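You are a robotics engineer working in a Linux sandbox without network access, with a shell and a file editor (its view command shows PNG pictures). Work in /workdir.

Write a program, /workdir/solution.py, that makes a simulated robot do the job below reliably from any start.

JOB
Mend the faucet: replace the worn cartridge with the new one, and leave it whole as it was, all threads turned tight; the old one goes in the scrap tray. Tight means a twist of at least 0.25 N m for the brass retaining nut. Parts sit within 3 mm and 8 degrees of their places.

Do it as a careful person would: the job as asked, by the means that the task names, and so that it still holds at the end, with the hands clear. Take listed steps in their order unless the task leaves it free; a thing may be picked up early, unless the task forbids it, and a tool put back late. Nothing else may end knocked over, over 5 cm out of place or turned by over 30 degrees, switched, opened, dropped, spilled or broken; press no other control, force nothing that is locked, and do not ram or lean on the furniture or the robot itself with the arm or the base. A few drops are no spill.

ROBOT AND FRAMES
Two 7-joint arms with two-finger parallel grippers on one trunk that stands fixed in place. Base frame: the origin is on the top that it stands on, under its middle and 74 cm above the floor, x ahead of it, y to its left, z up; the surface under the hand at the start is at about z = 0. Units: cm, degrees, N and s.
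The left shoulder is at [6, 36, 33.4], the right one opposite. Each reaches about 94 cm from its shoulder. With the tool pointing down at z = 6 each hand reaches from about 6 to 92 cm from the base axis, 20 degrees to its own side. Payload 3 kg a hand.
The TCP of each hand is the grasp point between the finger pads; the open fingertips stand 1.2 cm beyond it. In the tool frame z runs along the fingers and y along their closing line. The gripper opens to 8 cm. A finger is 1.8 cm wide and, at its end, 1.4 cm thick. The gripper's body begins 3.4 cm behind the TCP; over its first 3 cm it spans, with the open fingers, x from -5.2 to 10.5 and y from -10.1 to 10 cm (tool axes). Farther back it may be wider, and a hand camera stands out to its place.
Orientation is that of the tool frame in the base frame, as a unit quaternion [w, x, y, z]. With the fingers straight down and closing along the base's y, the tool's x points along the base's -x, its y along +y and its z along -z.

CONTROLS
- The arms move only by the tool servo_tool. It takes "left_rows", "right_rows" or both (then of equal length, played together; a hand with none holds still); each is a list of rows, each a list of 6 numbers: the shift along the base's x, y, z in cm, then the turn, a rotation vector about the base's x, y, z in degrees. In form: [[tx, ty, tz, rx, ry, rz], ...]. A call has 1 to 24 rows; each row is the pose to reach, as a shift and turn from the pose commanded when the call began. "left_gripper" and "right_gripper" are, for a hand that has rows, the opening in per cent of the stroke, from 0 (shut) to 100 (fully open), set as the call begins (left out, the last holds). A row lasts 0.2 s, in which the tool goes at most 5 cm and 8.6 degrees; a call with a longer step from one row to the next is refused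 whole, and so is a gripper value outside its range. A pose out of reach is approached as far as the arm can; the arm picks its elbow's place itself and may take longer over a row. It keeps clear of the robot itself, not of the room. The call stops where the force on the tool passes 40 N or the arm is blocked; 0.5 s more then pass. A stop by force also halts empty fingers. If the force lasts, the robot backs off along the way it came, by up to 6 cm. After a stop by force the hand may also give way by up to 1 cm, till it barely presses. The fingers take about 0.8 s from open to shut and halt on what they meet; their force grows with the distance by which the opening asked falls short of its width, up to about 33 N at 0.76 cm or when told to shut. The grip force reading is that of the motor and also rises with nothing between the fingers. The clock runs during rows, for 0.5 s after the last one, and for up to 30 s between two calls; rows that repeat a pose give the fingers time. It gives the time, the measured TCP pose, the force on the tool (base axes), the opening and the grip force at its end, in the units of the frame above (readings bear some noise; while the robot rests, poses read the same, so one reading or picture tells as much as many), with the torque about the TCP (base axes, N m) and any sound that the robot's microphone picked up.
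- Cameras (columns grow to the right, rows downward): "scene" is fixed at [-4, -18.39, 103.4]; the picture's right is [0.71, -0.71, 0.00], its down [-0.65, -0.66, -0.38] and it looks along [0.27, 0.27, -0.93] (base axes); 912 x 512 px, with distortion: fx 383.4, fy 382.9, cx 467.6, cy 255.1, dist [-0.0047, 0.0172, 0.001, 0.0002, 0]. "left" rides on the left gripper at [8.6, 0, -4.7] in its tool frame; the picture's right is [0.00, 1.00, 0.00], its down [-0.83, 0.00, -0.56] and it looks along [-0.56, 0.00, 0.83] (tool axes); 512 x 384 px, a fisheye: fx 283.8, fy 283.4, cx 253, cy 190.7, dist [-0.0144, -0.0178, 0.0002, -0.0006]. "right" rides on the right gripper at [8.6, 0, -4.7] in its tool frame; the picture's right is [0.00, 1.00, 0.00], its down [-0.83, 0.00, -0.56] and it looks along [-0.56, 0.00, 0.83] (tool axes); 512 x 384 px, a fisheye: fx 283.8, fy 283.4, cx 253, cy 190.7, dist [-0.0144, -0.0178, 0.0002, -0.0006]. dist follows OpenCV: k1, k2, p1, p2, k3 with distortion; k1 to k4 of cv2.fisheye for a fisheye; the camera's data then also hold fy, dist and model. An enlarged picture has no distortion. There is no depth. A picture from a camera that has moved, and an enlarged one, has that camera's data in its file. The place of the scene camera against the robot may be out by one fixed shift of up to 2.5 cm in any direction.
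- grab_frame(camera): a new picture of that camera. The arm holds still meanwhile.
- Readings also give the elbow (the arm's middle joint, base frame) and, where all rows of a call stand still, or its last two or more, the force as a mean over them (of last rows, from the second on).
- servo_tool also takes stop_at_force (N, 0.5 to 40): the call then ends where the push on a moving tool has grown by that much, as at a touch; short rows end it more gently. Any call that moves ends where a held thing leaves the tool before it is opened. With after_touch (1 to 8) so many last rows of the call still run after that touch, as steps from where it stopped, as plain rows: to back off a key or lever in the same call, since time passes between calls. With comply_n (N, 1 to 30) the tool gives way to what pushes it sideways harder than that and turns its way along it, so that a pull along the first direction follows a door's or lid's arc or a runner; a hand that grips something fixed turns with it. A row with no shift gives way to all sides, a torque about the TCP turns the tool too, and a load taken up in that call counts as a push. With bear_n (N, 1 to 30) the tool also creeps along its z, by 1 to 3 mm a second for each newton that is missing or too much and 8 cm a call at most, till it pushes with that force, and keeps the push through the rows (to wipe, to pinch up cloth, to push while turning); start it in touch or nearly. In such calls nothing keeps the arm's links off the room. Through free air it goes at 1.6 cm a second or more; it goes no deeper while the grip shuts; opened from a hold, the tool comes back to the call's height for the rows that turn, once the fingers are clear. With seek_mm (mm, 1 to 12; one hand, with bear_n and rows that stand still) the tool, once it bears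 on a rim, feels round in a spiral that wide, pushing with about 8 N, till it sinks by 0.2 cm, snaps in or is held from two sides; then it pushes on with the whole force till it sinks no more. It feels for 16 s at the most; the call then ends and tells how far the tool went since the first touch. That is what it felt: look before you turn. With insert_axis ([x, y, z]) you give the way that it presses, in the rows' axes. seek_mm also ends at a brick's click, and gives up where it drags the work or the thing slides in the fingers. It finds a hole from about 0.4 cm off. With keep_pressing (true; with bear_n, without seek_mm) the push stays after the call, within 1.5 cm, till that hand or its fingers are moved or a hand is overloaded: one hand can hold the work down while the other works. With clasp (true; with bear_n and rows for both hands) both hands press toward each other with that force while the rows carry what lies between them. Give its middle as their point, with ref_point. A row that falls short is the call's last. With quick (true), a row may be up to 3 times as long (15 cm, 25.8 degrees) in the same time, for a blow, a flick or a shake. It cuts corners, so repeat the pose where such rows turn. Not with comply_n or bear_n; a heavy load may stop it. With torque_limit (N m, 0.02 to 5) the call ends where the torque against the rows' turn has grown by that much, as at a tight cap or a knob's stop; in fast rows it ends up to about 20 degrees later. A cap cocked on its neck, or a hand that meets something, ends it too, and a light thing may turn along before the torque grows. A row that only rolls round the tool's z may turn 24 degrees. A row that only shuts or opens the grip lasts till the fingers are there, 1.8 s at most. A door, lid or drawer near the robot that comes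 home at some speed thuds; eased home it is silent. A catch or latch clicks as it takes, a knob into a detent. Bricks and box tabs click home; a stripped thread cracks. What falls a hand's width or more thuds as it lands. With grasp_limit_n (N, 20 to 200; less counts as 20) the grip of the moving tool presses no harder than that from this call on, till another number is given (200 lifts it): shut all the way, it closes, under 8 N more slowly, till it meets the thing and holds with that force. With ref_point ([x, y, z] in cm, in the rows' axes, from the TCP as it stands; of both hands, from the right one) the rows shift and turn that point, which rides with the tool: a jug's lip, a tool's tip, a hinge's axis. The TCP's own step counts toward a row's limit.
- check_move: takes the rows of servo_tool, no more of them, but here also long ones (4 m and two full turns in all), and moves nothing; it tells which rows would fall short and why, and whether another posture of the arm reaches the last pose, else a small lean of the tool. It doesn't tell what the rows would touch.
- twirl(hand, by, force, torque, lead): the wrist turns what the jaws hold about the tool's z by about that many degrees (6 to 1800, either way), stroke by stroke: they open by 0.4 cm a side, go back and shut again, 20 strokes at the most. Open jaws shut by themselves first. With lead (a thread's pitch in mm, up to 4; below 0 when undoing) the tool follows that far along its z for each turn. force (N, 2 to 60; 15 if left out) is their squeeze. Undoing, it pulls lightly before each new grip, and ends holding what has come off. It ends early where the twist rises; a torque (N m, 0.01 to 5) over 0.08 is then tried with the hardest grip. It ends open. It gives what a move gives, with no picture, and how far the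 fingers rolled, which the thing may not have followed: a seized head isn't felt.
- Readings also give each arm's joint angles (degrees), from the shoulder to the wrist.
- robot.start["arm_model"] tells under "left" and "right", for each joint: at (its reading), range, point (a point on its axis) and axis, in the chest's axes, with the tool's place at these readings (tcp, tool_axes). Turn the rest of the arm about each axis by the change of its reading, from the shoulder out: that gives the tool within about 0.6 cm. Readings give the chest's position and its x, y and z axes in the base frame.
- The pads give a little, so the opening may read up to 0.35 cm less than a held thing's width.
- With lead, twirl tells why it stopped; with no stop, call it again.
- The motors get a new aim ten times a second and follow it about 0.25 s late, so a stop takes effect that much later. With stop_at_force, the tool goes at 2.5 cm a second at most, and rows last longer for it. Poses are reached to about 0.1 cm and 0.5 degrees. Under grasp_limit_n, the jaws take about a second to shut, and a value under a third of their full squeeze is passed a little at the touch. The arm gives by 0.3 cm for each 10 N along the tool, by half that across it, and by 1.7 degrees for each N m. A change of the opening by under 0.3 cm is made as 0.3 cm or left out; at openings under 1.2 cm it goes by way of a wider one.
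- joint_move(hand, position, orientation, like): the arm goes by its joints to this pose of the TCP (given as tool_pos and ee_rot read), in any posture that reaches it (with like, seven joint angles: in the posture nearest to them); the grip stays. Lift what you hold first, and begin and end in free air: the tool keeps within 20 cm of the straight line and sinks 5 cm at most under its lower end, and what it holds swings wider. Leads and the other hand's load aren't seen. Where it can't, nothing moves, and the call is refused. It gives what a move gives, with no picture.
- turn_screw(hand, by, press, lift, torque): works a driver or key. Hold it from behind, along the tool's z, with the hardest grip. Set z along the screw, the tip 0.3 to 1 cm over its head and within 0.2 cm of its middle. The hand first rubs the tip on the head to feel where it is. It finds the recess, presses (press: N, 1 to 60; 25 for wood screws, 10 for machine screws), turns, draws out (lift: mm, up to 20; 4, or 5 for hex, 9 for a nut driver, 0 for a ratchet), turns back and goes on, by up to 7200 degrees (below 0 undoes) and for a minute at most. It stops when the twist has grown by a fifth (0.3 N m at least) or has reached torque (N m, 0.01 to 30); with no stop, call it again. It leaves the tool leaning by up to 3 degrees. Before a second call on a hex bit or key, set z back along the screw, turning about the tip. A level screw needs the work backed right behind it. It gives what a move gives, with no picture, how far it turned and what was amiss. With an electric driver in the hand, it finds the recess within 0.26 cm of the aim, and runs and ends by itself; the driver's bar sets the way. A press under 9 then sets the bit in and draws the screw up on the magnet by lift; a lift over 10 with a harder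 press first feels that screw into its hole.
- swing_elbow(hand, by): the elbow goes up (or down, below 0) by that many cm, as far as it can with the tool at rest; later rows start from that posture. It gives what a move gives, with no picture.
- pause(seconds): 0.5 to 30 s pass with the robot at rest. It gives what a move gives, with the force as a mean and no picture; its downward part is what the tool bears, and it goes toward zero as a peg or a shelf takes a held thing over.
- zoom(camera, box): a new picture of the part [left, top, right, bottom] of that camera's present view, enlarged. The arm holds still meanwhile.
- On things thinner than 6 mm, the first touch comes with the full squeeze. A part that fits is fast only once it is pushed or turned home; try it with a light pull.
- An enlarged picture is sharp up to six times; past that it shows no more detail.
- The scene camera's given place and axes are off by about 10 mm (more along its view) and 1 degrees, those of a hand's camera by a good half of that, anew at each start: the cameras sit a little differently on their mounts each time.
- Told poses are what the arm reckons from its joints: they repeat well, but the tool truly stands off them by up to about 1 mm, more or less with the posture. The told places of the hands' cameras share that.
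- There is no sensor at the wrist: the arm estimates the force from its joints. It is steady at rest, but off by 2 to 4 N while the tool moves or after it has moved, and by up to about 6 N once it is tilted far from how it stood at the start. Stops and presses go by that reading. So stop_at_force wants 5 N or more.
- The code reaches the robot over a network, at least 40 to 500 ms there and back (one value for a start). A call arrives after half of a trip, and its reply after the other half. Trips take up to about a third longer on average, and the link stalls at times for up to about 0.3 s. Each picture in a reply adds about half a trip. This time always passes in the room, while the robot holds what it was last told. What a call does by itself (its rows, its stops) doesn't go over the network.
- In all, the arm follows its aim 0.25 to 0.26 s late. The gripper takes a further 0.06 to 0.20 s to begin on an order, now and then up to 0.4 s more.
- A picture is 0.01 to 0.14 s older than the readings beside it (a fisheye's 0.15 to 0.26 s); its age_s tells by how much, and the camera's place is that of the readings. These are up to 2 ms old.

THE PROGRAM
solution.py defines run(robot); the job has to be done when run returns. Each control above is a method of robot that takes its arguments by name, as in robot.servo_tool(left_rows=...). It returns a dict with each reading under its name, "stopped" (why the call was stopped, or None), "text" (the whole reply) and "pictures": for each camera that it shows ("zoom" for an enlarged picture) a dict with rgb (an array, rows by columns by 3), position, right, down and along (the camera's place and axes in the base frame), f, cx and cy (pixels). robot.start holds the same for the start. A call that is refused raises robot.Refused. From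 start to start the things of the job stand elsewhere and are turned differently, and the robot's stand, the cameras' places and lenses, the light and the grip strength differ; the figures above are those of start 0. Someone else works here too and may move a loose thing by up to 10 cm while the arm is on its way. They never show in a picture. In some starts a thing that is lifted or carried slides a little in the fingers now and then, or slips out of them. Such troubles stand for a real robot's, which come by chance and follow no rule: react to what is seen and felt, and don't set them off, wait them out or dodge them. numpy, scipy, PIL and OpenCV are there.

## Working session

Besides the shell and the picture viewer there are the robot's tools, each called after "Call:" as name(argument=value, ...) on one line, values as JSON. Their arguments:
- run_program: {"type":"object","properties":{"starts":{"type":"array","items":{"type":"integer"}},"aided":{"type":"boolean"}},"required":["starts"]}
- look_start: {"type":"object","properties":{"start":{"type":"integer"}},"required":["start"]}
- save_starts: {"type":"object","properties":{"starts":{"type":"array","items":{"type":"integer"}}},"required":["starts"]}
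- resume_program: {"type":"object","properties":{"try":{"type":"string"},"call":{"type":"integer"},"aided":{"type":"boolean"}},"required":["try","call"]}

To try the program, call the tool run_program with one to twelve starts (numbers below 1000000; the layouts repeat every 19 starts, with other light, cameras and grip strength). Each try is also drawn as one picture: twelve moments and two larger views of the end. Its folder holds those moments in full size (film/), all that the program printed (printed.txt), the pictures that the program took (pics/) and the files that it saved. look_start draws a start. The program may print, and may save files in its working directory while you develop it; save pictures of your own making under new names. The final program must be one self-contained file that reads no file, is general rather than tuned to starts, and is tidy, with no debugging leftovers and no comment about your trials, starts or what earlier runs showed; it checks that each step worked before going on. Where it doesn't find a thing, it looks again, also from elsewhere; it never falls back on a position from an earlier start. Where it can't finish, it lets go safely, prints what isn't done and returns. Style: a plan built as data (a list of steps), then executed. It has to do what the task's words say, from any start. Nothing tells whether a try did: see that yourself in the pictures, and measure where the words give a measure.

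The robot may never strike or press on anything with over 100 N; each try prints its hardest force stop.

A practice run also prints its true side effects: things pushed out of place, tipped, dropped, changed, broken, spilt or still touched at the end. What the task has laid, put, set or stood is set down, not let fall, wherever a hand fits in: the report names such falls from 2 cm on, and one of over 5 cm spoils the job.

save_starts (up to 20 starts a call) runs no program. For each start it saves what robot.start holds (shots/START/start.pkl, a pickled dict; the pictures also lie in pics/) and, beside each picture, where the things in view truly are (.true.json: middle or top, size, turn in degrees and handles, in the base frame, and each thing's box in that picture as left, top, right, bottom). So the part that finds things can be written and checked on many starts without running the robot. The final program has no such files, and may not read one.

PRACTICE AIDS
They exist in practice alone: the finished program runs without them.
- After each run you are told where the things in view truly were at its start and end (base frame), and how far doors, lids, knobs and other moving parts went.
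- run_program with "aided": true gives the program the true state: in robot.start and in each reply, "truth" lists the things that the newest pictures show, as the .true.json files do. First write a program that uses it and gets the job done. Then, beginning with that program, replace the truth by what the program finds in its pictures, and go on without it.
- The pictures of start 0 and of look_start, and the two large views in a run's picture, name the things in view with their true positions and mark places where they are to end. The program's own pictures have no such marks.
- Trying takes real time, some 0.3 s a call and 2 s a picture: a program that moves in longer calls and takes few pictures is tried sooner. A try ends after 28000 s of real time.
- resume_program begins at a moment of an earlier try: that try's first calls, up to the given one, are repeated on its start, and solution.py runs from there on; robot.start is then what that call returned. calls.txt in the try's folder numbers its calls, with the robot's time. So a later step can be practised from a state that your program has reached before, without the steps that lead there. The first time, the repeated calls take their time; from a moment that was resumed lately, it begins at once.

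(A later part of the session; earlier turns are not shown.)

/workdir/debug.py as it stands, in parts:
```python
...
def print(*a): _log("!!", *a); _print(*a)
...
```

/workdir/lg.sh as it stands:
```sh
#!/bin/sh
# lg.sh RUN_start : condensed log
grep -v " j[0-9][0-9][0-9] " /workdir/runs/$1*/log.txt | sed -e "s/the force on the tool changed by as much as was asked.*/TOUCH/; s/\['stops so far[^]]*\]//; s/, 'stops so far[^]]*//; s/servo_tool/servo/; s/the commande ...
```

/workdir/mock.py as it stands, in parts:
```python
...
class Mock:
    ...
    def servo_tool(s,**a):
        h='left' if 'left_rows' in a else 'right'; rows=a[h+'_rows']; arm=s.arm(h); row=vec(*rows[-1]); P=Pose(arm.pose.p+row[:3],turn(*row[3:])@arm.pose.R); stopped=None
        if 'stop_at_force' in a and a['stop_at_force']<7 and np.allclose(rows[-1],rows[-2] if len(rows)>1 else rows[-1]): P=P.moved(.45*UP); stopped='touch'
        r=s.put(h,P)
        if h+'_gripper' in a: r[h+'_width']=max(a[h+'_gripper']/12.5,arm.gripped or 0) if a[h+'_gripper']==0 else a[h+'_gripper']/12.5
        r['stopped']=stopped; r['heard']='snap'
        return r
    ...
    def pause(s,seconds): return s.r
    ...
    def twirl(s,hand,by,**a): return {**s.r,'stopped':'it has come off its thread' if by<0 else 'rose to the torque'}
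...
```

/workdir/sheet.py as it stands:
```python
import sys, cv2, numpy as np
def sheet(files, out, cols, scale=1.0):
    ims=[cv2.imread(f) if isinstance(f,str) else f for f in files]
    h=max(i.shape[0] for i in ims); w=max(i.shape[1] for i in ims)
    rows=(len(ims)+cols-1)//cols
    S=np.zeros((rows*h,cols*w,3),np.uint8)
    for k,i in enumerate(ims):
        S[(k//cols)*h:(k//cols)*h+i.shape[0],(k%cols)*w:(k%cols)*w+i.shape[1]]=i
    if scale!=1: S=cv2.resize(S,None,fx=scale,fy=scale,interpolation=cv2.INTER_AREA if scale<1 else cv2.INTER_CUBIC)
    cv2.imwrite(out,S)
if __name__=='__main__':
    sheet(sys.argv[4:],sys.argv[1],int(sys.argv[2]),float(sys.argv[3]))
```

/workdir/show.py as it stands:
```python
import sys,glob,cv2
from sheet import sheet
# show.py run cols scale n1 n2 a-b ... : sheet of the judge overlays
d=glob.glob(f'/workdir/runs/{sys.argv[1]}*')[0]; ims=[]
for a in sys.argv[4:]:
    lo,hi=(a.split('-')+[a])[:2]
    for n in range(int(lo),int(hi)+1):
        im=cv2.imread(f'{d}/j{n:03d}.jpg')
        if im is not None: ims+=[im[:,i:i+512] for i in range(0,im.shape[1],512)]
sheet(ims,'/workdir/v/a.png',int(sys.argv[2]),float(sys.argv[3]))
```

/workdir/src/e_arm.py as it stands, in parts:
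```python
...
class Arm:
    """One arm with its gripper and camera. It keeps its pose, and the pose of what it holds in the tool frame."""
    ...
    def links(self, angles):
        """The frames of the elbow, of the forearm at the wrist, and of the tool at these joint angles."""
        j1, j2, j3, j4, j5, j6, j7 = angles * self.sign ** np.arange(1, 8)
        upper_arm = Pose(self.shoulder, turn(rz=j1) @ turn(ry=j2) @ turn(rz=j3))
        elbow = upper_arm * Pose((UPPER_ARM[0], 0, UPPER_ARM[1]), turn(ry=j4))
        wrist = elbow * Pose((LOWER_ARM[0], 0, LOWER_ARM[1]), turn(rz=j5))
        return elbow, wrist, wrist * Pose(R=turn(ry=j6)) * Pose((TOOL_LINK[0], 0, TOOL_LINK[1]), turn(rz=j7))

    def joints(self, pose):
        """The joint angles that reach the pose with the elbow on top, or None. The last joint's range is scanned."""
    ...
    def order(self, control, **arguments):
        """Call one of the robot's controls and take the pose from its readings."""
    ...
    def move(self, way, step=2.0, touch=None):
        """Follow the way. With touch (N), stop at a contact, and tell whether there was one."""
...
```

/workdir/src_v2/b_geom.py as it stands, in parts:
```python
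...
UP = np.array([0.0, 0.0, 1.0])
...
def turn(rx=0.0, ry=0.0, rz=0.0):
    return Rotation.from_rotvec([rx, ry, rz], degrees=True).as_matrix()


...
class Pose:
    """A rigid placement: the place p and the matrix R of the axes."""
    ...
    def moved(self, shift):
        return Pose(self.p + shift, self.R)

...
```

```bash
cd /workdir; for s in 58 65 67 70; do echo == $s; grep -B3 -A1 "isn't where" runs/040_start$s/log.txt | cut -c1-170; done; python3 show.py 040_start72 3 0.8 54 62 63 110 113
```

```text
== 58
[253 952s] STEP 10 put in the new cartridge
[257 965s]  plan new cartridge (4 calls): left w2.3 pick [ 18.57 -14.59   4.19] y-161 l15 -> [17.55  0.06 12.69] y164 l15
[263 977s]   j051 new cartridge: None sup 0.00 
[263 977s] !! put in the new cartridge: the new cartridge isn't where it was
[268 984s]   j052 new cartridge: [ 18.56 -14.67   0.02] y-149.7 l1.8 sup 0.81 err [0.41 0.33 0.02] yaw 178
--
[279 1013s]   j058 new cartridge: [ 18.54 -14.54  -0.01] y32.1 l0.0 sup 0.82 err [ 0.08  0.15 -0.01] yaw 0
[281 1022s]  plan new cartridge (2 calls): left w1.0 pick [ 18.54 -14.54   6.29] y-148 l15 -> [17.55  0.06 14.79] y179 l15
[288 1034s]   j059 new cartridge: None sup 0.00 
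[288 1034s] !! put in the new cartridge: the new cartridge isn't where it was
[293 1041s]   j060 new cartridge: [ 18.57 -14.67   0.01] y30.6 l1.1 sup 0.87 err [0.09 0.1  0.01] yaw -1
--
[404 1298s] STEP 13 tighten the nut
[406 1299s]  plan nut (2 calls): left w5.15 pick [17.76  0.01 13.06] y-49 l0 -> [17.76  0.01 13.06] y-49 l0
[411 1307s]   j124 nut: [17.29  0.27 10.86] y0.2 l0.0 sup 0.54 err [-0.21  0.27  0.41] yaw 61
[411 1307s] !! tighten the nut: the nut isn't where it was
[420 1329s]   j125 nut: [17.42  0.05 10.41] y-119.8 l1.1 sup 0.98 err [-0.05  0.06 -0.04] yaw -59
== 65
[257 927s] STEP 10 put in the new cartridge
[261 937s]  plan new cartridge (4 calls): left w1.0 pick [ 13.25 -17.85   6.39] y-151 l30 -> [22.51 10.05 14.89] y180 l30
[267 946s]   j053 new cartridge: None sup 0.00 
[267 946s] !! put in the new cartridge: the new cartridge isn't where it was
[272 953s]   j054 new cartridge: [ 19.09 -18.16  -0.22] y123.1 l0.7 sup 0.84 err [ 0.23  0.1  -0.22] yaw 88
--
[284 979s]   j060 new cartridge: [ 19.15 -18.12  -0.  ] y34.7 l0.0 sup 0.72 err [-0.01  0.17 -0.  ] yaw -0
[286 986s]  plan new cartridge (2 calls): left w1.0 pick [ 19.15 -18.12   6.39] y-145 l30 -> [22.51 10.05 14.89] y180 l30
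[293 994s]   j061 new cartridge: [ 19.21 -18.18  -0.01] y34.4 l0.0 sup 0.53 err [ 0.05  0.11 -0.01] yaw -1
[293 994s] !! put in the new cartridge: the new cartridge isn't where it was
[298 1001s]   j062 new cartridge: [ 19.18 -17.97  -0.09] y-51.6 l1.9 sup 0.84 err [ 0.14  0.5  -0.09] yaw -87
== 67
[326 1055s] STEP 12 put on the nut
[328 1061s]  plan nut (2 calls): left w5.15 pick [ 12.54 -17.49   2.19] y-149 l0 -> [22.5   0.02 12.2 ] y164 l0
[334 1068s]   j094 nut: None sup 0.00 
[334 1068s] !! put on the nut: the nut isn't where it was
[339 1075s]   j095 nut: None sup 0.00 
--
[450 1438s] STEP 15 put on the lever
[452 1443s]  plan lever (2 calls): left w3.8 pick [ 30.26 -37.6    1.4 ] y179 l0 -> [22.5   0.02 15.3 ] y179 l0
[459 1459s]   j152 lever: [ 30.25 -37.6   -0.01] y-0.5 l0.0 sup 0.55 err [ 0.2  -0.07 -0.  ] yaw 0
[459 1459s] !! put on the lever: the lever isn't where it was
[464 1471s]   j153 lever: [ 30.49 -37.27   0.08] y-0.1 l5.4 sup 0.81 err [ 0.41  0.13 -0.02] yaw 1
== 70
[261 877s] STEP 10 put in the new cartridge
[265 889s]  plan new cartridge (4 calls): left w2.3 pick [ 11.47 -11.01   4.22] y-13 l16 -> [17.6   4.96 12.88] y-61 l15
[271 900s]   j053 new cartridge: None sup 0.00 
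[271 900s] !! put in the new cartridge: the new cartridge isn't where it was
[276 907s]   j054 new cartridge: [ 11.26 -20.67  -0.12] y122.5 l2.3 sup 0.83 err [ 0.23  0.09 -0.11] yaw 77
```

View /workdir/v/a.png

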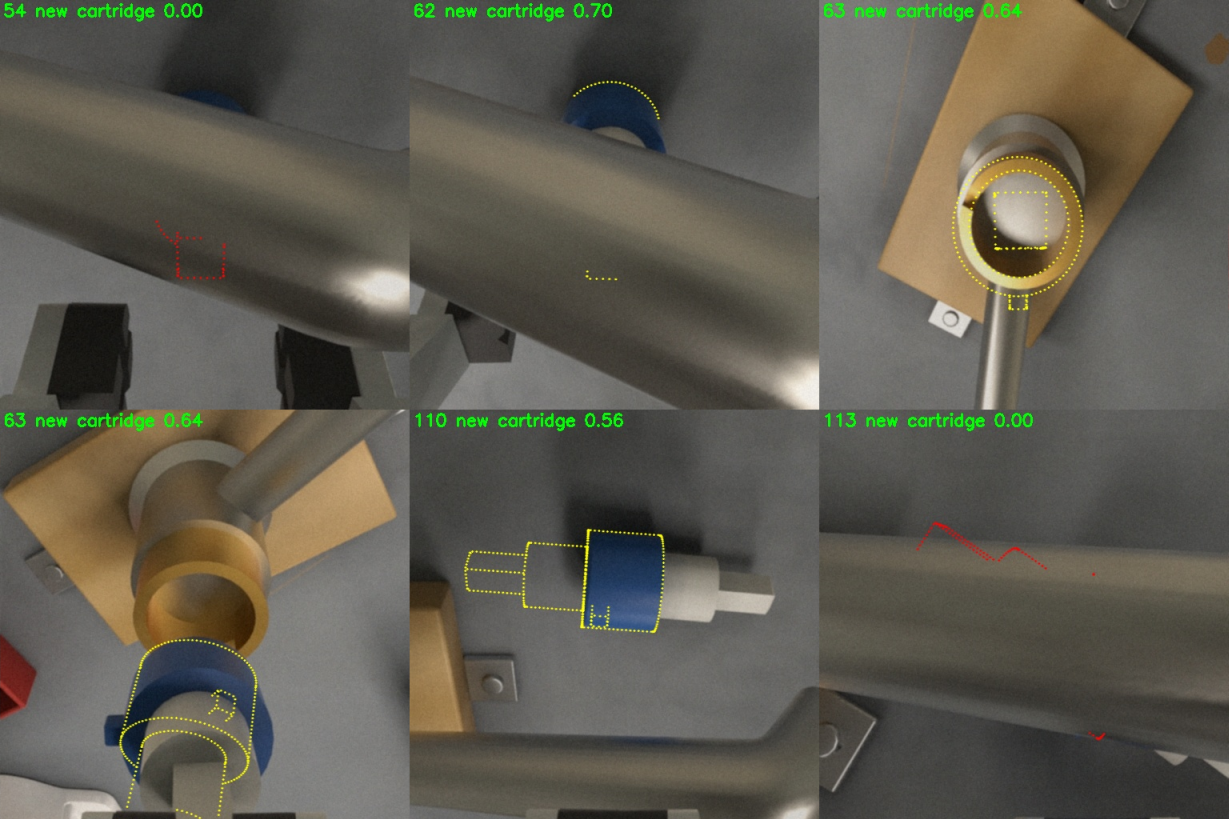

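```bash
cd /workdir; ./lg.sh 040_start56 230 | awk '/STEP 7/,/STEP 8/'; echo; awk '/STEP 12/,/STEP 14/' runs/040_start58/log.txt | sed -e "s/the force on the tool changed by as much as was asked.*/TOUCH/" | cut -c1-260; echo; grep -n "40 N\|passed" runs/040_start58/log.txt | cut -c1-300; awk '/STEP 7/,/STEP 10/' runs/040_start73/log.txt | sed -e "s/the force on the tool changed by as much as was asked.*/TOUCH/" | cut -c1-200
```

```text
[163 465s] STEP 7 unscrew the nut
[168 476s]  plan nut (5 calls): right w5.15 pick [22.52  4.96 12.2 ] y44 l0 -> [ 35.  -37.5   2.2] y44 l0
[176 568s]    twirl right p=[22.48, 5.01, 12.5] F=[1.6, -0.8, 2.2] Tz=-0.03 w=6.76   ['fingers rolled: -720.0', 'strokes: 5']
[177 613s]    twirl right p=[22.5, 4.93, 13.23] F=[1.6, 0.1, -0.1] Tz=-0.27 w=5.12 it has come off its thread and is still held  ['fingers rolled: -430.0', 'strokes: 3']
[178 615s]    servo right p=[22.5, 4.93, 13.23] F=[1.5, 0.0, -0.1] Tz=-0.27 w=5.12   
[180 621s]    servo right p=[22.48, 4.95, 14.25] F=[0.3, -1.3, 1.4] Tz=0.04 w=5.12   
[184 645s] !! unscrew the nut: there is no way on with the nut
[193 1567s]    servo right p=[52.61, -27.41, 2.26] F=[0.5, -0.3, 1.4] Tz=-0.11 w=5.12 stopped in row 9 (right hand): TOUCH
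[197 1579s] STEP 8 take off the ring

[370 1218s] STEP 12 put on the nut
[371 1220s]     check: left hand would fall short: row 7 (row 7: the arm would meet the robot's body; short by 0.9 cm and 0.0 degrees; no clear posture reaches the last pose from here; it does 
[373 1225s]  plan nut (3 calls): left w5.15 pick [ 24.92 -27.47   2.21] y119 l0 -> [17.55  0.06 12.2 ] y164 l0
[380 1237s]   j104 nut: [ 24.92 -27.47   0.02] y-45.1 l0.0 sup 0.92 err [ 0.02  0.03 -0.03] yaw 60
[384 1245s]    servo_tool left p=[25.03, -27.45, 2.24] F=[0.5, 1.4, -1.5] Tz=-0.09 w=5.31   ['stops so far: 1, the hardest at 40 N']
[392 1269s]   j105 nut: [17.53  0.02 15.05] y-0.7 l0.5 sup 0.92 err [0.04 0.01 0.1 ] yaw 60
[392 1269s]   j106 nut: [17.53  0.02 15.05] y-0.7 l0.0 sup 0.92 err [0.04 0.01 0.1 ] yaw 60
[392 1269s]   j107 nut: [17.46  0.03 14.64] y-0.6 l7.4 sup 0.43 err [-0.2   0.07 -0.32] yaw 60
[392 1269s]   j108 nut: [17.53  0.02 15.05] y-0.7 l0.0 sup 0.92 err [0.04 0.01 0.1 ] yaw 60
[392 1270s]   j109 nut: [17.56  0.01 15.06] y-0.8 l0.2 sup 0.86 err [0.06 0.   0.11] yaw 60
[392 1270s]   j110 barrel: [17.45  0.09  0.01] y-0.7 l0.0 sup 0.90 
[395 1276s]   j111 nut: [17.44  0.14 14.65] y-0.1 l0.0 sup 0.92 err [0.05 0.03 0.  ] yaw 61
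[395 1276s]   j112 nut: [17.44  0.14 14.65] y-0.1 l0.0 sup 0.91 err [0.05 0.03 0.  ] yaw 61
[395 1276s]   j113 nut: [17.38  0.16 14.25] y-0.6 l7.2 sup 0.45 err [-0.17  0.1  -0.41] yaw 60
[395 1276s]   j114 nut: [17.44  0.14 14.65] y-0.1 l0.0 sup 0.91 err [0.05 0.03 0.  ] yaw 61
[395 1276s]   j115 nut: [17.48  0.13 14.67] y-0.4 l0.0 sup 0.87 err [0.08 0.03 0.02] yaw 61
[395 1277s]   j116 barrel: [17.46  0.09  0.01] y-0.7 l0.0 sup 0.89 
[398 1286s]   j117 nut: [17.46  0.15 12.05] y-0.9 l0.0 sup 0.88 err [0.07 0.04 0.  ] yaw 60
[398 1286s]   j118 nut: [17.46  0.15 12.05] y-0.9 l0.4 sup 0.88 err [0.07 0.04 0.  ] yaw 60
[398 1286s]   j119 nut: [17.46  0.15 12.05] y-0.9 l0.4 sup 0.88 err [0.07 0.04 0.  ] yaw 60
[398 1286s]   j120 nut: [17.46  0.15 12.05] y-0.9 l0.4 sup 0.88 err [0.07 0.04 0.  ] yaw 60
[398 1286s]   j121 nut: [17.49  0.14 12.06] y-1.0 l0.0 sup 0.87 err [0.09 0.03 0.01] yaw 60
[398 1286s]   j122 barrel: [17.47  0.09  0.  ] y-0.7 l0.0 sup 0.81 
[400 1292s]    servo_tool left p=[17.44, 0.01, 13.04] F=[0.7, 0.8, -1.0] Tz=0.04 w=5.31 stopped in row 9 (left hand): TOUCH
[404 1298s]   j123 nut: [17.76  0.01 10.86] y-3.6 l0.0 sup 0.58 err [0.26 0.01 0.41] yaw 57
[404 1298s] STEP 13 tighten the nut
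[406 1299s]  plan nut (2 calls): left w5.15 pick [17.76  0.01 13.06] y-49 l0 -> [17.76  0.01 13.06] y-49 l0
[411 1307s]   j124 nut: [17.29  0.27 10.86] y0.2 l0.0 sup 0.54 err [-0.21  0.27  0.41] yaw 61
[411 1307s] !! tighten the nut: the nut isn't where it was
[420 1329s]   j125 nut: [17.42  0.05 10.41] y-119.8 l1.1 sup 0.98 err [-0.05  0.06 -0.04] yaw -59
[422 1332s]  plan nut (2 calls): left w5.15 pick [17.46  0.06 12.61] y-15 l1 -> [17.46  0.06 12.61] y-15 l1
[427 1340s]   j126 nut: [17.41  0.07 10.42] y-120.5 l1.1 sup 0.83 err [-0.06  0.07 -0.03] yaw -59
[430 1400s]    twirl left p=[17.48, 0.02, 12.24] F=[0.8, 0.8, -1.5] Tz=0.01 w=6.72   ['stops so far: 1, the hardest at 40 N', 'fingers rolled: 720.0', 'strokes: 5']
[431 1458s]    twirl left p=[17.63, 0.08, 12.08] F=[-0.3, 1.1, -1.4] Tz=-0.12 w=6.48 the twist at the wrist rose to the torque asked for  ['stops so far: 1, the hardest at 40 N', 'fingers rolled: 371.0', 'strokes: 4']
[442 1493s]   j127 nut: [17.46  0.11  9.94] y-120.6 l0.3 sup 0.98 err [-0.05  0.11 -0.01] yaw -30
[442 1493s] STEP 14 snap on the dome

49:[175 750s]    twirl left p=[17.58, -0.01, 12.61] F=[0.0, 0.8, -0.5] Tz=-0.07 w=5.37 the force on the tool passed its limit at 40 N (the readings are from after the stop); the commanded pose is n  ['stops so far: 1, the hardest at 40 N', 'fingers rolled: -417.0', 'strokes: 5']
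50:[176 752s]    servo_tool left p=[17.58, -0.01, 12.61] F=[0.2, 1.2, -0.5] Tz=-0.05 w=5.37   ['stops so far: 1, the hardest at 40 N']
51:[178 756s]    servo_tool left p=[17.57, 0.02, 13.64] F=[0.3, 0.8, -1.9] Tz=-0.13 w=5.37   ['stops so far: 1, the hardest at 40 N']
57:[189 788s]    servo_tool left p=[25.01, -27.39, 2.19] F=[-0.1, 1.7, -1.8] Tz=-0.05 w=5.37 stopped in row 10 (left hand): the force on the tool changed by as much as was asked; the commanded pose now l  ['stops so far: 1, the hardest at 40 N']
62:[205 823s]    servo_tool left p=[17.64, -0.03, 12.53] F=[-0.5, 0.5, -0.6] Tz=0.05 w=3.63   ['stops so far: 1, the hardest at 40 N']
68:[215 848s]    servo_tool left p=[50.09, 29.97, 1.45] F=[-0.4, 0.5, 0.4] Tz=-0.16 w=3.57 stopped in row 9 (left hand): the force on the tool changed by as much as was asked; the commanded pose now li  ['stops so far: 1, the hardest at 40 N']
74:[238 910s]    servo_tool right p=[17.67, -0.07, 14.63] F=[-0.4, -0.3, -1.7] Tz=0.1 w=0.96   ['stops so far: 1, the hardest at 40 N']
79:[249 944s]    servo_tool right p=[17.78, 20.15, 6.59] F=[-0.3, -0.2, -0.8] Tz=0.09 w=0.96 stopped in row 12 (right hand): the force on the tool changed by as much as was asked; the commanded pose now   ['stops so far: 1, the hardest at 40 N']
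104:[316 1094s]    servo_tool left p=[18.63, -14.55, 6.31] F=[1.0, 0.3, -0.5] Tz=-0.08 w=0.93   ['stops so far: 1, the hardest at 40 N']
120:[333 1134s]    servo_tool left p=[17.52, 0.06, 14.84] F=[0.6, 0.5, -2.1] Tz=-0.14 w=0.93 stopped in row 5 (left hand): the force on the tool changed by as much as was asked; the commanded pose now li  ['stops so far: 1, the hardest at 40 N']
125:[349 1166s]    servo_tool left p=[50.03, 29.86, 1.46] F=[0.2, 0.6, 0.2] Tz=-0.03 w=3.69   ['stops so far: 1, the hardest at 40 N']
144:[366 1212s]    servo_tool left p=[17.51, 0.04, 12.59] F=[0.0, 0.2, -0.6] Tz=-0.13 w=3.63 stopped in row 3 (left hand): the force on the tool changed by as much as was asked; the commanded pose now li  ['stops so far: 1, the hardest at 40 N']
150:[384 1245s]    servo_tool left p=[25.03, -27.45, 2.24] F=[0.5, 1.4, -1.5] Tz=-0.09 w=5.31   ['stops so far: 1, the hardest at 40 N']
169:[400 1292s]    servo_tool left p=[17.44, 0.01, 13.04] F=[0.7, 0.8, -1.0] Tz=0.04 w=5.31 stopped in row 9 (left hand): the force on the tool changed by as much as was asked; the commanded pose now li  ['stops so far: 1, the hardest at 40 N']
178:[430 1400s]    twirl left p=[17.48, 0.02, 12.24] F=[0.8, 0.8, -1.5] Tz=0.01 w=6.72   ['stops so far: 1, the hardest at 40 N', 'fingers rolled: 720.0', 'strokes: 5']
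179:[431 1458s]    twirl left p=[17.63, 0.08, 12.08] F=[-0.3, 1.1, -1.4] Tz=-0.12 w=6.48 the twist at the wrist rose to the torque asked for  ['stops so far: 1, the hardest at 40 N', 'fingers rolled: 371.0', 'strokes: 4']
184:[453 1525s]    servo_tool left p=[39.93, -35.04, 1.86] F=[-0.2, -0.4, -0.8] Tz=-0.19 w=5.82   ['stops so far: 1, the hardest at 40 N']
203:[469 1595s]    servo_tool left p=[17.6, 0.1, 12.37] F=[-0.1, 0.1, 1.1] Tz=-0.13 w=5.82 stopped in row 22 (left hand): the force on the tool changed by as much as was asked; the commanded pose now l  ['stops so far: 1, the hardest at 40 N']
204:[470 1601s]    servo_tool left p=[17.6, 0.07, 12.1] F=[-3.9, 9.7, 27.4] Tz=0.17 w=5.82  snap ['stops so far: 1, the hardest at 40 N']
209:[486 1635s]    servo_tool left p=[30.02, -35.03, 1.4] F=[0.2, 1.2, -0.7] Tz=-0.21 w=3.78   ['stops so far: 1, the hardest at 40 N']
237:[502 1700s]    servo_tool left p=[17.54, 0.07, 15.28] F=[0.0, 0.9, -1.4] Tz=-0.18 w=3.78 stopped in row 18 (left hand): the force on the tool changed by as much as was asked; the commanded pose now l  ['stops so far: 1, the hardest at 40 N']
[162 456s] STEP 7 unscrew the nut
[164 460s]  plan nut (2 calls): right w5.15 pick [17.58  5.1  12.2 ] y44 l0 -> [ 50.  -20.    2.2] y44 l0
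[171 472s]   j030 nut: [17.5   5.07 10.  ] y-0.1 l0.0 sup 0.92 err [0.   0.07 0.05] yaw -0
[174 564s]    twirl right p=[17.5, 5.08, 12.45] F=[0.3, -1.0, 0.1] Tz=-0.18 w=6.79   ['fingers rolled: -720.0', 'strokes: 5']
[175 624s]    twirl right p=[17.42, 4.97, 13.18] F=[1.6, -2.2, -1.7] Tz=-0.19 w=5.28 it has come off its thread and is still held  ['fingers rolled: -580.0', 'strokes: 4']
[176 626s]    servo_tool right p=[17.42, 4.98, 13.17] F=[1.7, -2.3, -1.6] Tz=-0.19 w=5.28   
[178 630s]    servo_tool right p=[17.45, 4.94, 14.14] F=[1.6, -0.3, -1.9] Tz=-0.09 w=5.28   
[181 637s]    servo_tool right p=[17.5, 5.12, 19.94] F=[2.1, -2.4, -0.9] Tz=-0.28 w=1.47 stopped in row 2 (right hand): the held thing left the tool; the commanded pose is now the measured one  
[181 637s] !! unscrew the nut: the nut slipped out of the fingers
[190 658s]   j031 nut: [17.58  5.18 10.79] y-169.6 l15.4 sup 0.96 err [ 0.08  0.12 -0.01] yaw -29
[192 663s]  plan nut (2 calls): right w5.15 pick [17.05  5.43 12.91] y84 l15 -> [ 50.  -20.    2.2] y84 l0
[197 669s]   j032 nut: [17.58  5.15 10.8 ] y-168.3 l15.3 sup 0.86 err [0.08 0.09 0.  ] yaw -27
[200 676s]    servo_tool right p=[17.03, 5.38, 12.95] F=[-0.3, -1.5, 0.7] Tz=-0.05 w=5.28   
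[202 681s]    servo_tool right p=[17.05, 5.33, 13.87] F=[1.2, -2.7, -2.4] Tz=-0.14 w=5.28   
[210 705s]   j033 nut: [ 50.03 -20.13   4.02] y-171.3 l0.9 sup 0.85 err [ 0.14 -0.01 -0.03] yaw -29
[210 705s]   j034 nut: [ 50.03 -20.13   4.02] y-171.3 l0.8 sup 0.85 err [ 0.14 -0.02 -0.03] yaw -29
[210 705s]   j035 nut: [ 50.12 -19.53   5.3 ] y-170.0 l18.1 sup 0.66 err [0.22 0.96 1.19] yaw -28
[210 706s]   j036 nut: [ 50.07 -19.89   3.96] y-171.2 l6.3 sup 0.53 err [ 0.15  0.07 -0.1 ] yaw -29
[210 706s]   j037 nut: [ 50.05 -20.09   4.01] y-171.3 l0.2 sup 0.72 err [ 0.15  0.01 -0.04] yaw -29
[212 714s]    servo_tool right p=[49.97, -19.9, 2.2] F=[0.6, -2.2, 2.2] Tz=-0.08 w=5.28 stopped in row 10 (right hand): TOUCH
[216 720s]   j038 nut: [ 49.24 -19.85   0.01] y-169.4 l0.0 sup 0.95 err [ 0.14  0.05 -0.04] yaw -29
[216 720s] STEP 8 take off the ring
[218 726s]  plan ring (2 calls): right w3.6 pick [17.58  5.1  12.52] y104 l0 -> [ 47.5  -30.     1.42] y104 l0
[225 735s]   j039 ring: [17.49  5.08 11.1 ] y-0.7 l0.0 sup 0.93 err [0.1  0.08 0.  ] yaw -1
[228 740s]    servo_tool right p=[17.47, 5.04, 12.51] F=[0.5, -2.1, 1.2] Tz=0.09 w=3.67   
[236 756s]   j040 ring: [ 47.55 -29.93   4.01] y-0.7 l0.7 sup 0.76 err [ 0.16 -0.03  0.01] yaw -1
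[236 756s]   j041 ring: [ 47.55 -29.93   4.01] y-0.7 l0.7 sup 0.76 err [ 0.16 -0.03  0.01] yaw -1
[236 756s]   j042 ring: [ 47.54 -29.91   4.01] y-0.4 l0.8 sup 0.78 err [ 0.16 -0.02  0.01] yaw -0
[236 756s]   j043 ring: [ 47.39 -29.57   3.14] y-0.3 l16.5 sup 0.41 err [-0.03  0.46 -0.88] yaw -0
[236 756s]   j044 ring: [ 47.57 -29.97   4.04] y-0.7 l0.2 sup 0.68 err [ 0.18 -0.08  0.04] yaw -1
[238 762s]    servo_tool right p=[47.48, -30.01, 1.42] F=[0.7, -1.1, -0.9] Tz=0.0 w=3.6 stopped in row 11 (right hand): TOUCH
[242 767s]   j045 ring: [ 47.48 -29.98   0.01] y-0.8 l0.0 sup 0.89 err [0.19 0.02 0.01] yaw -21
[242 767s] STEP 9 put the worn cartridge in the tray
[248 778s]   j046 tray: [17.62 25.17 -0.07] y0.1 l0.4 sup 0.74 err [ 0.11  0.18 -0.07] yaw 0
[250 797s]  plan worn cartridge (2 calls): right w2.3 pick [17.58  5.1  12.5 ] y119 l0 -> [17.61 25.17  4.33] y119 l0
[257 806s]   j047 worn cartridge: [17.55  5.02  8.5 ] y0.1 l0.0 sup 0.81 err [ 0.16  0.02 -0.  ] yaw -1
[260 809s]    servo_tool right p=[17.55, 4.98, 12.51] F=[1.9, -2.3, 0.6] Tz=0.01 w=2.27   
[266 819s]     REFUSED joint_move [19.  22.7  7.2] it found no way there; nothing moved
[269 828s]   j048 worn cartridge: [18.85 23.06  3.1 ] y0.3 l2.7 sup 0.87 err [ 0.03  0.12 -0.1 ] yaw 0
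[269 828s]   j049 worn cartridge: [18.85 23.06  3.09] y0.4 l2.6 sup 0.86 err [ 0.02  0.13 -0.11] yaw 0
[269 829s]   j050 worn cartridge: [18.86 23.06  3.12] y0.2 l3.0 sup 0.86 err [ 0.04  0.1  -0.08] yaw 0
[269 830s]   j051 worn cartridge: [18.85 23.07  3.06] y0.3 l2.2 sup 0.85 err [ 0.01  0.16 -0.14] yaw 0
[271 834s]    servo_tool right p=[17.7, 24.89, 5.47] F=[-0.1, -2.3, 0.7] Tz=-0.19 w=2.24 stopped in row 4 (right hand): TOUCH
[271 834s] !! put the worn cartridge in the tray: the worn cartridge doesn't come to stand where it should
[277 860s]   j052 worn cartridge: [ 39.62 -39.94   3.74] y-119.3 l10.4 sup 0.28 err [0.73 0.05 0.76] yaw 5
[277 860s]   j053 worn cartridge: [ 39.72 -39.94   2.75] y-121.3 l1.7 sup 0.84 err [ 0.13  0.02 -0.14] yaw 3
[277 860s]   j054 worn cartridge: [ 39.72 -39.94   2.76] y-121.3 l1.8 sup 0.85 err [ 0.12  0.02 -0.14] yaw 3
[277 861s]   j055 worn cartridge: [ 39.52 -39.95   2.87] y-120.9 l8.4 sup 0.42 err [ 0.51  0.03 -0.09] yaw 3
[279 866s]    servo_tool right p=[40.2, -39.99, 5.35] F=[0.8, -0.7, 1.9] Tz=0.04 w=2.2 stopped in row 10 (right hand): TOUCH
[283 871s]   j056 worn cartridge: [ 39.75 -39.99  -0.  ] y-121.7 l0.0 sup 0.71 err [ 0.06 -0.02 -0.  ] yaw 0
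[289 886s]   j057 tray: [17.6  25.18 -0.07] y0.1 l0.4 sup 0.74 err [ 0.09  0.19 -0.07] yaw 0
[291 910s]  plan worn cartridge (2 calls): right w1.0 pick [ 39.75 -39.99   6.1 ] y148 l0 -> [17.6  23.68  6.44] y148 l0
[297 920s]   j058 worn cartridge: [ 39.89 -39.99  -0.  ] y-123.0 l0.0 sup 0.79 err [ 0.2  -0.03 -0.  ] yaw -1
[300 924s]    servo_tool right p=[39.83, -39.94, 6.09] F=[0.7, -2.2, 1.9] Tz=-0.11 w=0.94   
[308 943s]   j059 worn cartridge: [21.03 21.6   4.55] y-124.2 l2.5 sup 0.91 err [-0.03  0.09 -0.05] yaw -2
[308 943s]   j060 worn cartridge: [21.03 21.6   4.55] y-124.1 l2.5 sup 0.92 err [-0.03  0.1  -0.06] yaw -2
[308 943s]   j061 worn cartridge: [20.93 21.68  4.49] y-121.8 l7.8 sup 0.66 err [ 0.13  0.   -0.14] yaw 0
[308 944s]   j062 worn cartridge: [21.11 21.56  4.49] y-123.7 l0.7 sup 0.69 err [-0.09  0.12 -0.11] yaw -2
[310 952s]    servo_tool right p=[17.59, 23.67, 6.54] F=[2.0, -0.6, 1.7] Tz=-0.08 w=0.94 stopped in row 11 (right hand): TOUCH
[314 957s]   j063 worn cartridge: [17.81 23.67  0.34] y-121.6 l0.0 sup 0.77 err [ 0.02  0.14 -0.06] yaw -3
[320 966s]   j064 tray: [18.39 25.79  0.  ] y172.7 l0.1 sup 0.39 err [0.89 0.79 0.  ] yaw 173
[320 971s]   j065 tray: [17.8  25.77 -0.01] y172.9 l0.2 sup 0.52 err [ 0.3   0.77 -0.01] yaw 173
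[320 971s] STEP 10 put in the new cartridge
```

```bash
cd /workdir; grep -E "^1(7[6-9]|8[0-9]|9[0-3]) " runs/040_start56/trace.txt | cut -c1-190; grep -n "check:" runs/040_start56/log.txt | cut -c1-260; python3 - <<'E'
import cv2
from sheet import sheet
L=[('72',53),('73',64),('73',65),('65',61),('67',152),('58',51),('58',59),('58',123)]
sheet([cv2.imread(f'runs/040_start{s}/j{n:03d}.jpg')[:,:512] for s,n in L],'v/a.png',4,.7)
E
```

```text
176 t338 twirl right [22.48  5.01 12.5 ] y-135 l0 w6.76 J[29.0, 6.9, 37.7, 148.3, -9.8, 26.8, -149.2] E[12.6, -26.61, 64.0] F[1.6, -0.8, 2.2] T[0.12, 0.24, -0.03]
177 t372 twirl right [22.5   4.93 13.23] y-65 l0 w5.12 J[-7.7, 15.4, 71.6, 147.4, -29.4, 31.1, -205.9] E[17.88, -29.7, 63.21] F[1.6, 0.1, -0.1] T[-0.14, 0.04, -0.27]
178 t373 servo right [22.5   4.93 13.23] y-65 l0 w5.12 J[-7.7, 15.4, 71.6, 147.4, -29.3, 31.1, -205.9] E[17.88, -29.7, 63.21] F[1.5, 0.0, -0.1] T[-0.13, 0.03, -0.27]
179 t375 servo right [22.48  4.96 14.26] y-65 l0 w5.12 J[-17.1, 23.1, 80.4, 146.2, -40.1, 36.9, -198.3] E[21.4, -32.2, 61.89] F[0.3, -1.3, 1.4] T[0.09, 0.16, 0.04]
180 t376 servo right [22.48  4.95 14.25] y-65 l0 w5.12 J[-17.1, 23.0, 80.4, 146.2, -40.1, 36.9, -198.3] E[21.4, -32.2, 61.89] F[0.3, -1.3, 1.4] T[0.1, 0.15, 0.04]
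181 t378 servo right [22.52  4.94 15.04] y-65 l0 w5.12 J[-20.4, 25.8, 83.9, 145.8, -42.7, 39.7, -196.5] E[22.51, -33.41, 61.51] F[0.5, -0.6, 0.1] T[0.22, 0.19, -0.05]
182 t380 servo right [22.47  4.94 17.26] y-65 l0 w5.12 J[-26.6, 29.7, 91.4, 145.3, -44.4, 45.1, -195.2] E[23.5, -35.6, 60.99] F[-0.6, -0.9, 0.6] T[0.17, -0.16, -0.01]
183 t382 servo right [22.48  4.98 17.26] y-125 l0 w5.12 J[-29.3, 15.9, 94.7, 146.9, -26.2, 37.6, -148.3] E[17.01, -32.79, 63.99] F[-0.8, -0.5, 0.6] T[0.29, 0.0, -0.08]
184 t388 servo right [22.44  4.93 29.25] y-125 l0 w5.12 J[-48.7, 31.0, 120.3, 140.1, -30.4, 60.8, -143.2] E[19.79, -40.93, 62.6] F[0.9, -1.2, -1.7] T[0.25, 0.17, -0.02]
186 t423 joint right [22.46  4.93 30.2 ] y-125 l0 w5.12 J[66.5, -16.2, 1.4, 140.9, 0.8, 55.4, -167.7] E[5.5, -36.7, 66.11] F[1.2, -1.3, 0.4] T[0.28, 0.27, -0.02]
187 t428 joint right [ 52.45 -27.48  30.24] y0 l0 w5.12 J[12.7, -10.9, -2.3, 135.6, -0.3, 55.2, 10.5] E[8.1, -35.89, 66.02] F[-0.1, 0.6, 0.0] T[0.1, 0.01, 0.01]
188 t430 joint right [ 52.54 -27.5   23.15] y0 l0 w5.12 J[12.6, -4.5, -2.3, 140.2, 0.0, 44.2, 10.2] E[11.6, -35.11, 65.6] F[-0.3, 0.9, 0.4] T[-0.08, 0.1, -0.06]
191 t437 servo right [ 52.53 -27.48  12.45] y4 l0 w5.12 J[12.3, 9.3, -1.8, 142.9, 0.2, 27.7, 6.7] E[18.99, -33.4, 63.21] F[0.6, -1.2, 1.5] T[0.21, -0.02, 0.0]
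192 t442 servo right [ 52.63 -27.41   3.07] y7 l0 w5.12 J[11.3, 24.6, -0.7, 140.2, 0.5, 15.4, 3.6] E[26.31, -32.1, 58.7] F[-0.4, 0.5, -0.1] T[0.06, 0.0, 0.18]
193 t445 servo right [ 52.61 -27.41   2.26] y7 l0 w5.12 J[11.2, 26.0, -0.6, 139.8, 0.6, 14.4, 3.5] E[26.9, -31.99, 58.21] F[0.5, -0.3, 1.4] T[0.01, 0.1, -0.11]
198:[422 2353s]     check: right hand would fall short: row 17, 18, 19 (row 17: the arm would meet the robot's body; short by 2.2 cm and 0.0 degrees; another posture of the arm reaches the last pos
```

View /workdir/v/a.png

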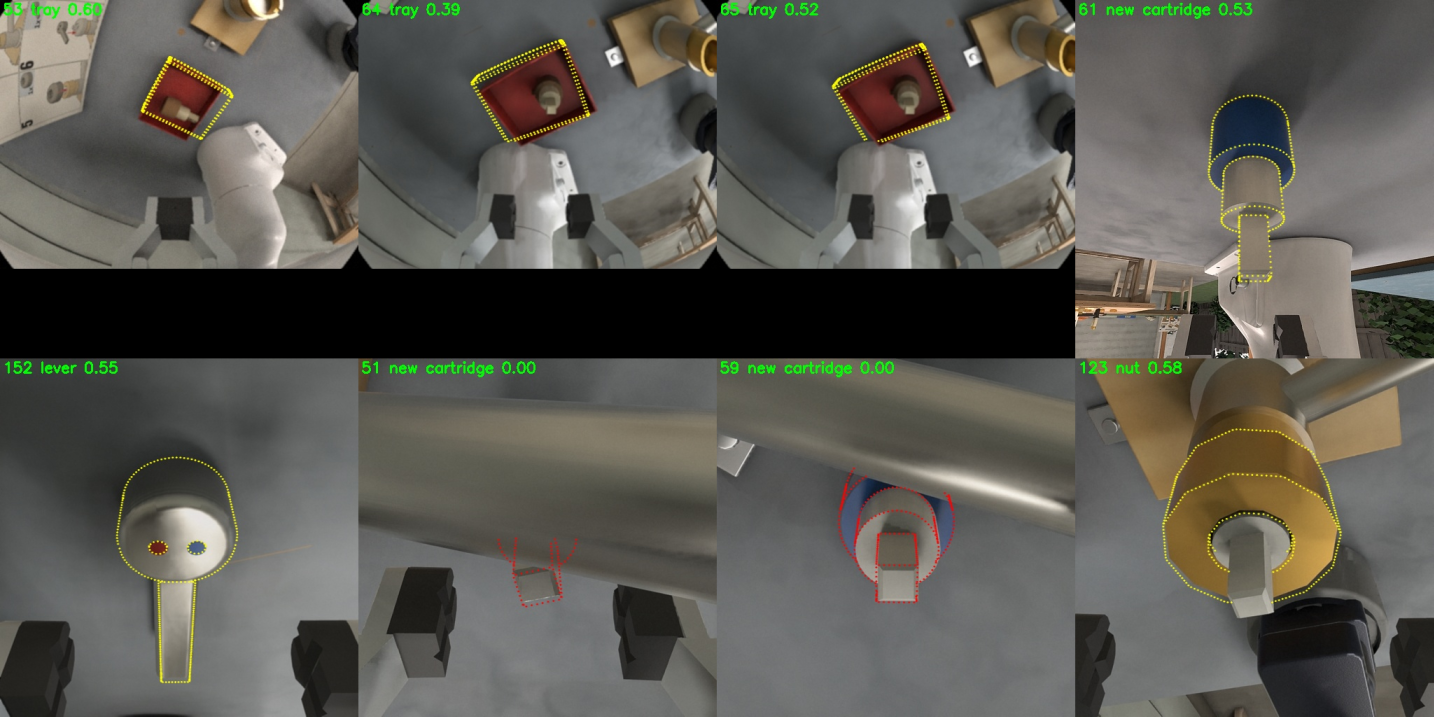

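```bash
cd /workdir; sed -n 170,180p runs/040_start56/calls.txt | cut -c1-200; cat > solution.py <<'E'
def run(robot):
    def show(t,r): print(t, r["time_s"], r["right_tool_pos"], r["right_joint angles"], r["right_elbow"], r["right_width"], r.get("stopped"), [l for l in r["text"].split("\n") if not l.startswith(("left","right","chest","time"))])
    show("start", robot.pause(seconds=0.5))
    show("swing", robot.swing_elbow(hand="right", by=5))
    show("swing", robot.swing_elbow(hand="right", by=5))
    show("twirl", robot.twirl(hand="right", by=-720, force=60, lead=-1.5))
    show("swing", robot.swing_elbow(hand="right", by=5))
    show("up", robot.servo_tool(right_rows=[[0,0,k*.5,0,0,0] for k in range(1,9)]))
    show("swing", robot.swing_elbow(hand="right", by=5))
    show("up", robot.servo_tool(right_rows=[[0,0,k*1.5,0,0,0] for k in range(1,9)]))
    show("swing", robot.swing_elbow(hand="right", by=5))
E
```

```text
170 274.9 s check_move
171 277.8 s joint_move
172 279.2 s pause
173 279.5 s zoom
174 281.2 s servo_tool
175 284.4 s servo_tool
176 338.3 s twirl
177 371.6 s twirl
178 372.6 s servo_tool
179 375.1 s servo_tool
180 376.1 s servo_tool
```

Call:
resume_program(try="040_start56", call=176)

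```text
start 56: the program ran to its end; ended at 384 s after 9 calls; force stops 0; side effects: faucet nut is still touched; picture: runs/041_start56/film.png
truly, at the start (base frame, cm): cartridge middle [11.7, -11.9, 3.4], turned -106.0 degrees; faucet lever middle [19.2, 5.0, 14.8], turned -90.0 degrees; trim dome middle [22.5, 5.0, 11.9], turned -90.0 degrees; scrap tray top [22.5, 25.0, 0.4], turned -90.0 degrees; leaflet middle [51.1, 7.2, 13.3], turned -103.0 degrees
truly, at the end (base frame, cm): cartridge middle [11.7, -11.9, 3.4], turned -106.0 degrees; pressure ring middle [22.5, 5.0, 11.6], turned -90.0 degrees; faucet lever middle [26.8, -29.4, 1.1], turned -90.0 degrees; brass retaining nut middle [22.5, 5.0, 28.2], turned -29.0 degrees; trim dome middle [40.0, -27.6, 1.6], turned -90.0 degrees; worn cartridge middle [22.3, 5.0, 11.9], turned -90.0 degrees; scrap tray top [22.5, 25.0, 0.4], turned -90.0 degrees; scrap tray middle [22.5, 25.0, 1.5], turned -90.0 degrees; leaflet middle [51.1, 7.2, 13.3], turned -103.0 degrees
start 339.6 [22.5, 4.99, 12.48] [29.0, 6.9, 37.7, 148.3, -9.8, 26.8, -149.2] [12.6, -26.59, 64.01] 6.76 None []
swing 340.8 [22.5, 4.99, 12.48] [29.0, 6.9, 37.7, 148.3, -9.8, 26.8, -149.2] [12.6, -26.59, 64.01] 6.76 None []
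swing 341.9 [22.5, 4.99, 12.48] [29.0, 6.9, 37.7, 148.3, -9.8, 26.8, -149.2] [12.6, -26.59, 64.01] 6.76 None []
twirl 375.3 [22.44, 5.03, 13.13] [-5.3, 14.5, 69.6, 147.4, -28.2, 30.5, -207.0] [17.39, -29.31, 63.29] 5.12 it has come off its thread and is still held ['fingers rolled: -430.0', 'strokes: 3', 'stopped: it has come off its thread and is still held']
swing 376.4 [22.45, 5.03, 13.14] [-5.3, 14.5, 69.6, 147.4, -28.1, 30.5, -207.0] [17.39, -29.31, 63.29] 5.12 None []
up 378.9 [22.53, 5.0, 17.21] [-27.2, 22.9, 92.1, 146.0, -36.9, 41.0, -200.8] [20.51, -34.22, 62.6] 5.12 None []
swing 380.0 [22.51, 5.0, 17.18] [-27.6, 20.2, 92.6, 146.4, -33.4, 39.6, -203.2] [19.2, -33.59, 63.19] 5.12 None []
up 382.4 [22.49, 5.0, 29.18] [-41.3, 38.6, 114.8, 139.3, -38.9, 65.2, -197.3] [23.7, -41.61, 60.3] 5.12 None []
swing 383.9 [22.49, 5.02, 29.13] [-55.6, 26.0, 126.2, 140.7, -25.0, 58.0, -207.9] [16.81, -40.1, 63.89] 5.12 None []
```

```bash
cd /workdir; cat src/[a-z]_*.py > solution.py; cat >> solution.py <<'E'
def run(robot):
    def show(t,r): print(t, r["time_s"], r["right_tool_pos"], r["right_joint angles"], r["right_elbow"], r["right_width"], r.get("stopped"))
    class R:
        Refused = robot.Refused
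        def __getattr__(s, k): return getattr(robot, k)
    r = R(); pics = {h: robot.grab_frame(camera=h)["pictures"][h] for h in ("left", "right")}
    r.start = {**robot.pause(seconds=0.5), "pictures": pics}
    arm = Arm(r, "right")
    show("twirl", arm.order(robot.twirl, hand="right", by=-720, force=60, lead=-1.5))
    arm.move([arm.pose.moved(4 * UP)], 1.0); show("up", arm.reply)
    arm.move([arm.pose * Pose(R=turn(rz=60))]); show("roll", arm.reply)
    pose = arm.pose; goal = arm.joints(pose); print(goal)
    x, y, z, w = Rotation.from_matrix(pose.R).as_quat().tolist()
    print("deviation in one go", max(np.linalg.norm(arm.links(a)[2].p - arm.links(goal)[2].p) for a in np.linspace(arm.angles, goal, 20)))
    for like in np.linspace(arm.angles, goal, 2 + int(abs(arm.angles[2]) / 20))[1:]:
        before = arm.angles
        try: show("step", arm.order(robot.joint_move, hand="right", position=pose.p.tolist(), orientation=[w, x, y, z], like=like.tolist()))
        except Setback as e: print(e)
        print("   like", like.round(), "deviation", max(np.linalg.norm(arm.links(a)[2].p - arm.links(before)[2].p) for a in np.linspace(before, arm.angles, 20)))
E
```

```text
(no output)
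```

Call:
resume_program(try="040_start56", call=176)

```text
start 56: the program ran to its end; ended at 388 s after 11 calls; force stops 0; side effects: faucet nut is still touched; picture: runs/042_start56/film.png
truly, at the start (base frame, cm): cartridge middle [11.7, -11.9, 3.4], turned -106.0 degrees; faucet lever middle [19.2, 5.0, 14.8], turned -90.0 degrees; trim dome middle [22.5, 5.0, 11.9], turned -90.0 degrees; scrap tray top [22.5, 25.0, 0.4], turned -90.0 degrees; leaflet middle [51.1, 7.2, 13.3], turned -103.0 degrees
truly, at the end (base frame, cm): pressure ring middle [22.6, 5.0, 11.6], turned -90.0 degrees; faucet lever middle [26.8, -29.4, 1.1], turned -90.0 degrees; brass retaining nut middle [22.5, 5.0, 16.3], turned -89.0 degrees; trim dome middle [40.0, -27.6, 1.6], turned -90.0 degrees; worn cartridge middle [22.3, 5.0, 11.9], turned -90.0 degrees; scrap tray top [22.5, 25.0, 0.4], turned -90.0 degrees; scrap tray middle [22.5, 25.0, 1.5], turned -90.0 degrees; leaflet middle [51.1, 7.2, 13.3], turned -103.0 degrees
twirl 373.9 [22.46, 4.97, 13.27] [-6.9, 14.5, 71.0, 147.7, -28.3, 30.3, -206.6] [17.4, -29.5, 63.29] 5.12 it has come off its thread and is still held
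up 375.7 [22.51, 5.01, 17.24] [-28.8, 17.9, 93.9, 146.9, -30.0, 38.1, -205.2] [18.0, -33.2, 63.59] 5.12 None
roll 378.5 [22.48, 4.99, 17.22] [-32.4, 11.3, 98.4, 147.7, -19.6, 35.3, -152.8] [14.59, -31.79, 64.59] 5.12 None
[  68.25350539   -2.10428033    0.          148.35075663    0.2016043
   33.5488484  -167.        ]
deviation in one go 4.1499645754478065
step 379.7 [22.48, 4.98, 17.28] [-31.2, 13.6, 96.8, 147.5, -23.4, 36.3, -150.1] [15.78, -32.3, 64.29] 5.12 None
   like [ -12.    9.   79.  148.  -16.   35. -156.] deviation 0.10676076516842282
step 382.2 [22.46, 5.01, 17.23] [8.6, -4.0, 60.2, 148.3, 6.1, 33.6, -171.3] [6.81, -28.61, 65.19] 5.12 None
   like [   8.    6.   59.  148.  -12.   35. -158.] deviation 2.4090604811127476
step 384.0 [22.49, 4.98, 17.26] [26.5, -2.8, 41.9, 148.3, 3.3, 33.6, -169.3] [7.59, -29.0, 65.3] 5.12 None
   like [  28.    3.   39.  148.   -8.   34. -161.] deviation 0.11534317529351026
step 385.7 [22.47, 5.0, 17.28] [37.2, -2.4, 31.2, 148.3, 2.2, 33.6, -168.5] [7.99, -29.11, 65.3] 5.12 None
   like [  48.    1.   20.  148.   -4.   34. -164.] deviation 0.10966605951887082
step 387.6 [22.46, 4.97, 17.32] [53.6, -2.2, 14.7, 148.3, 0.9, 33.6, -167.5] [8.29, -29.3, 65.3] 5.12 None
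   like [  68.   -2.    0.  148.    0.   34. -167.] deviation 0.06782594467684117
```

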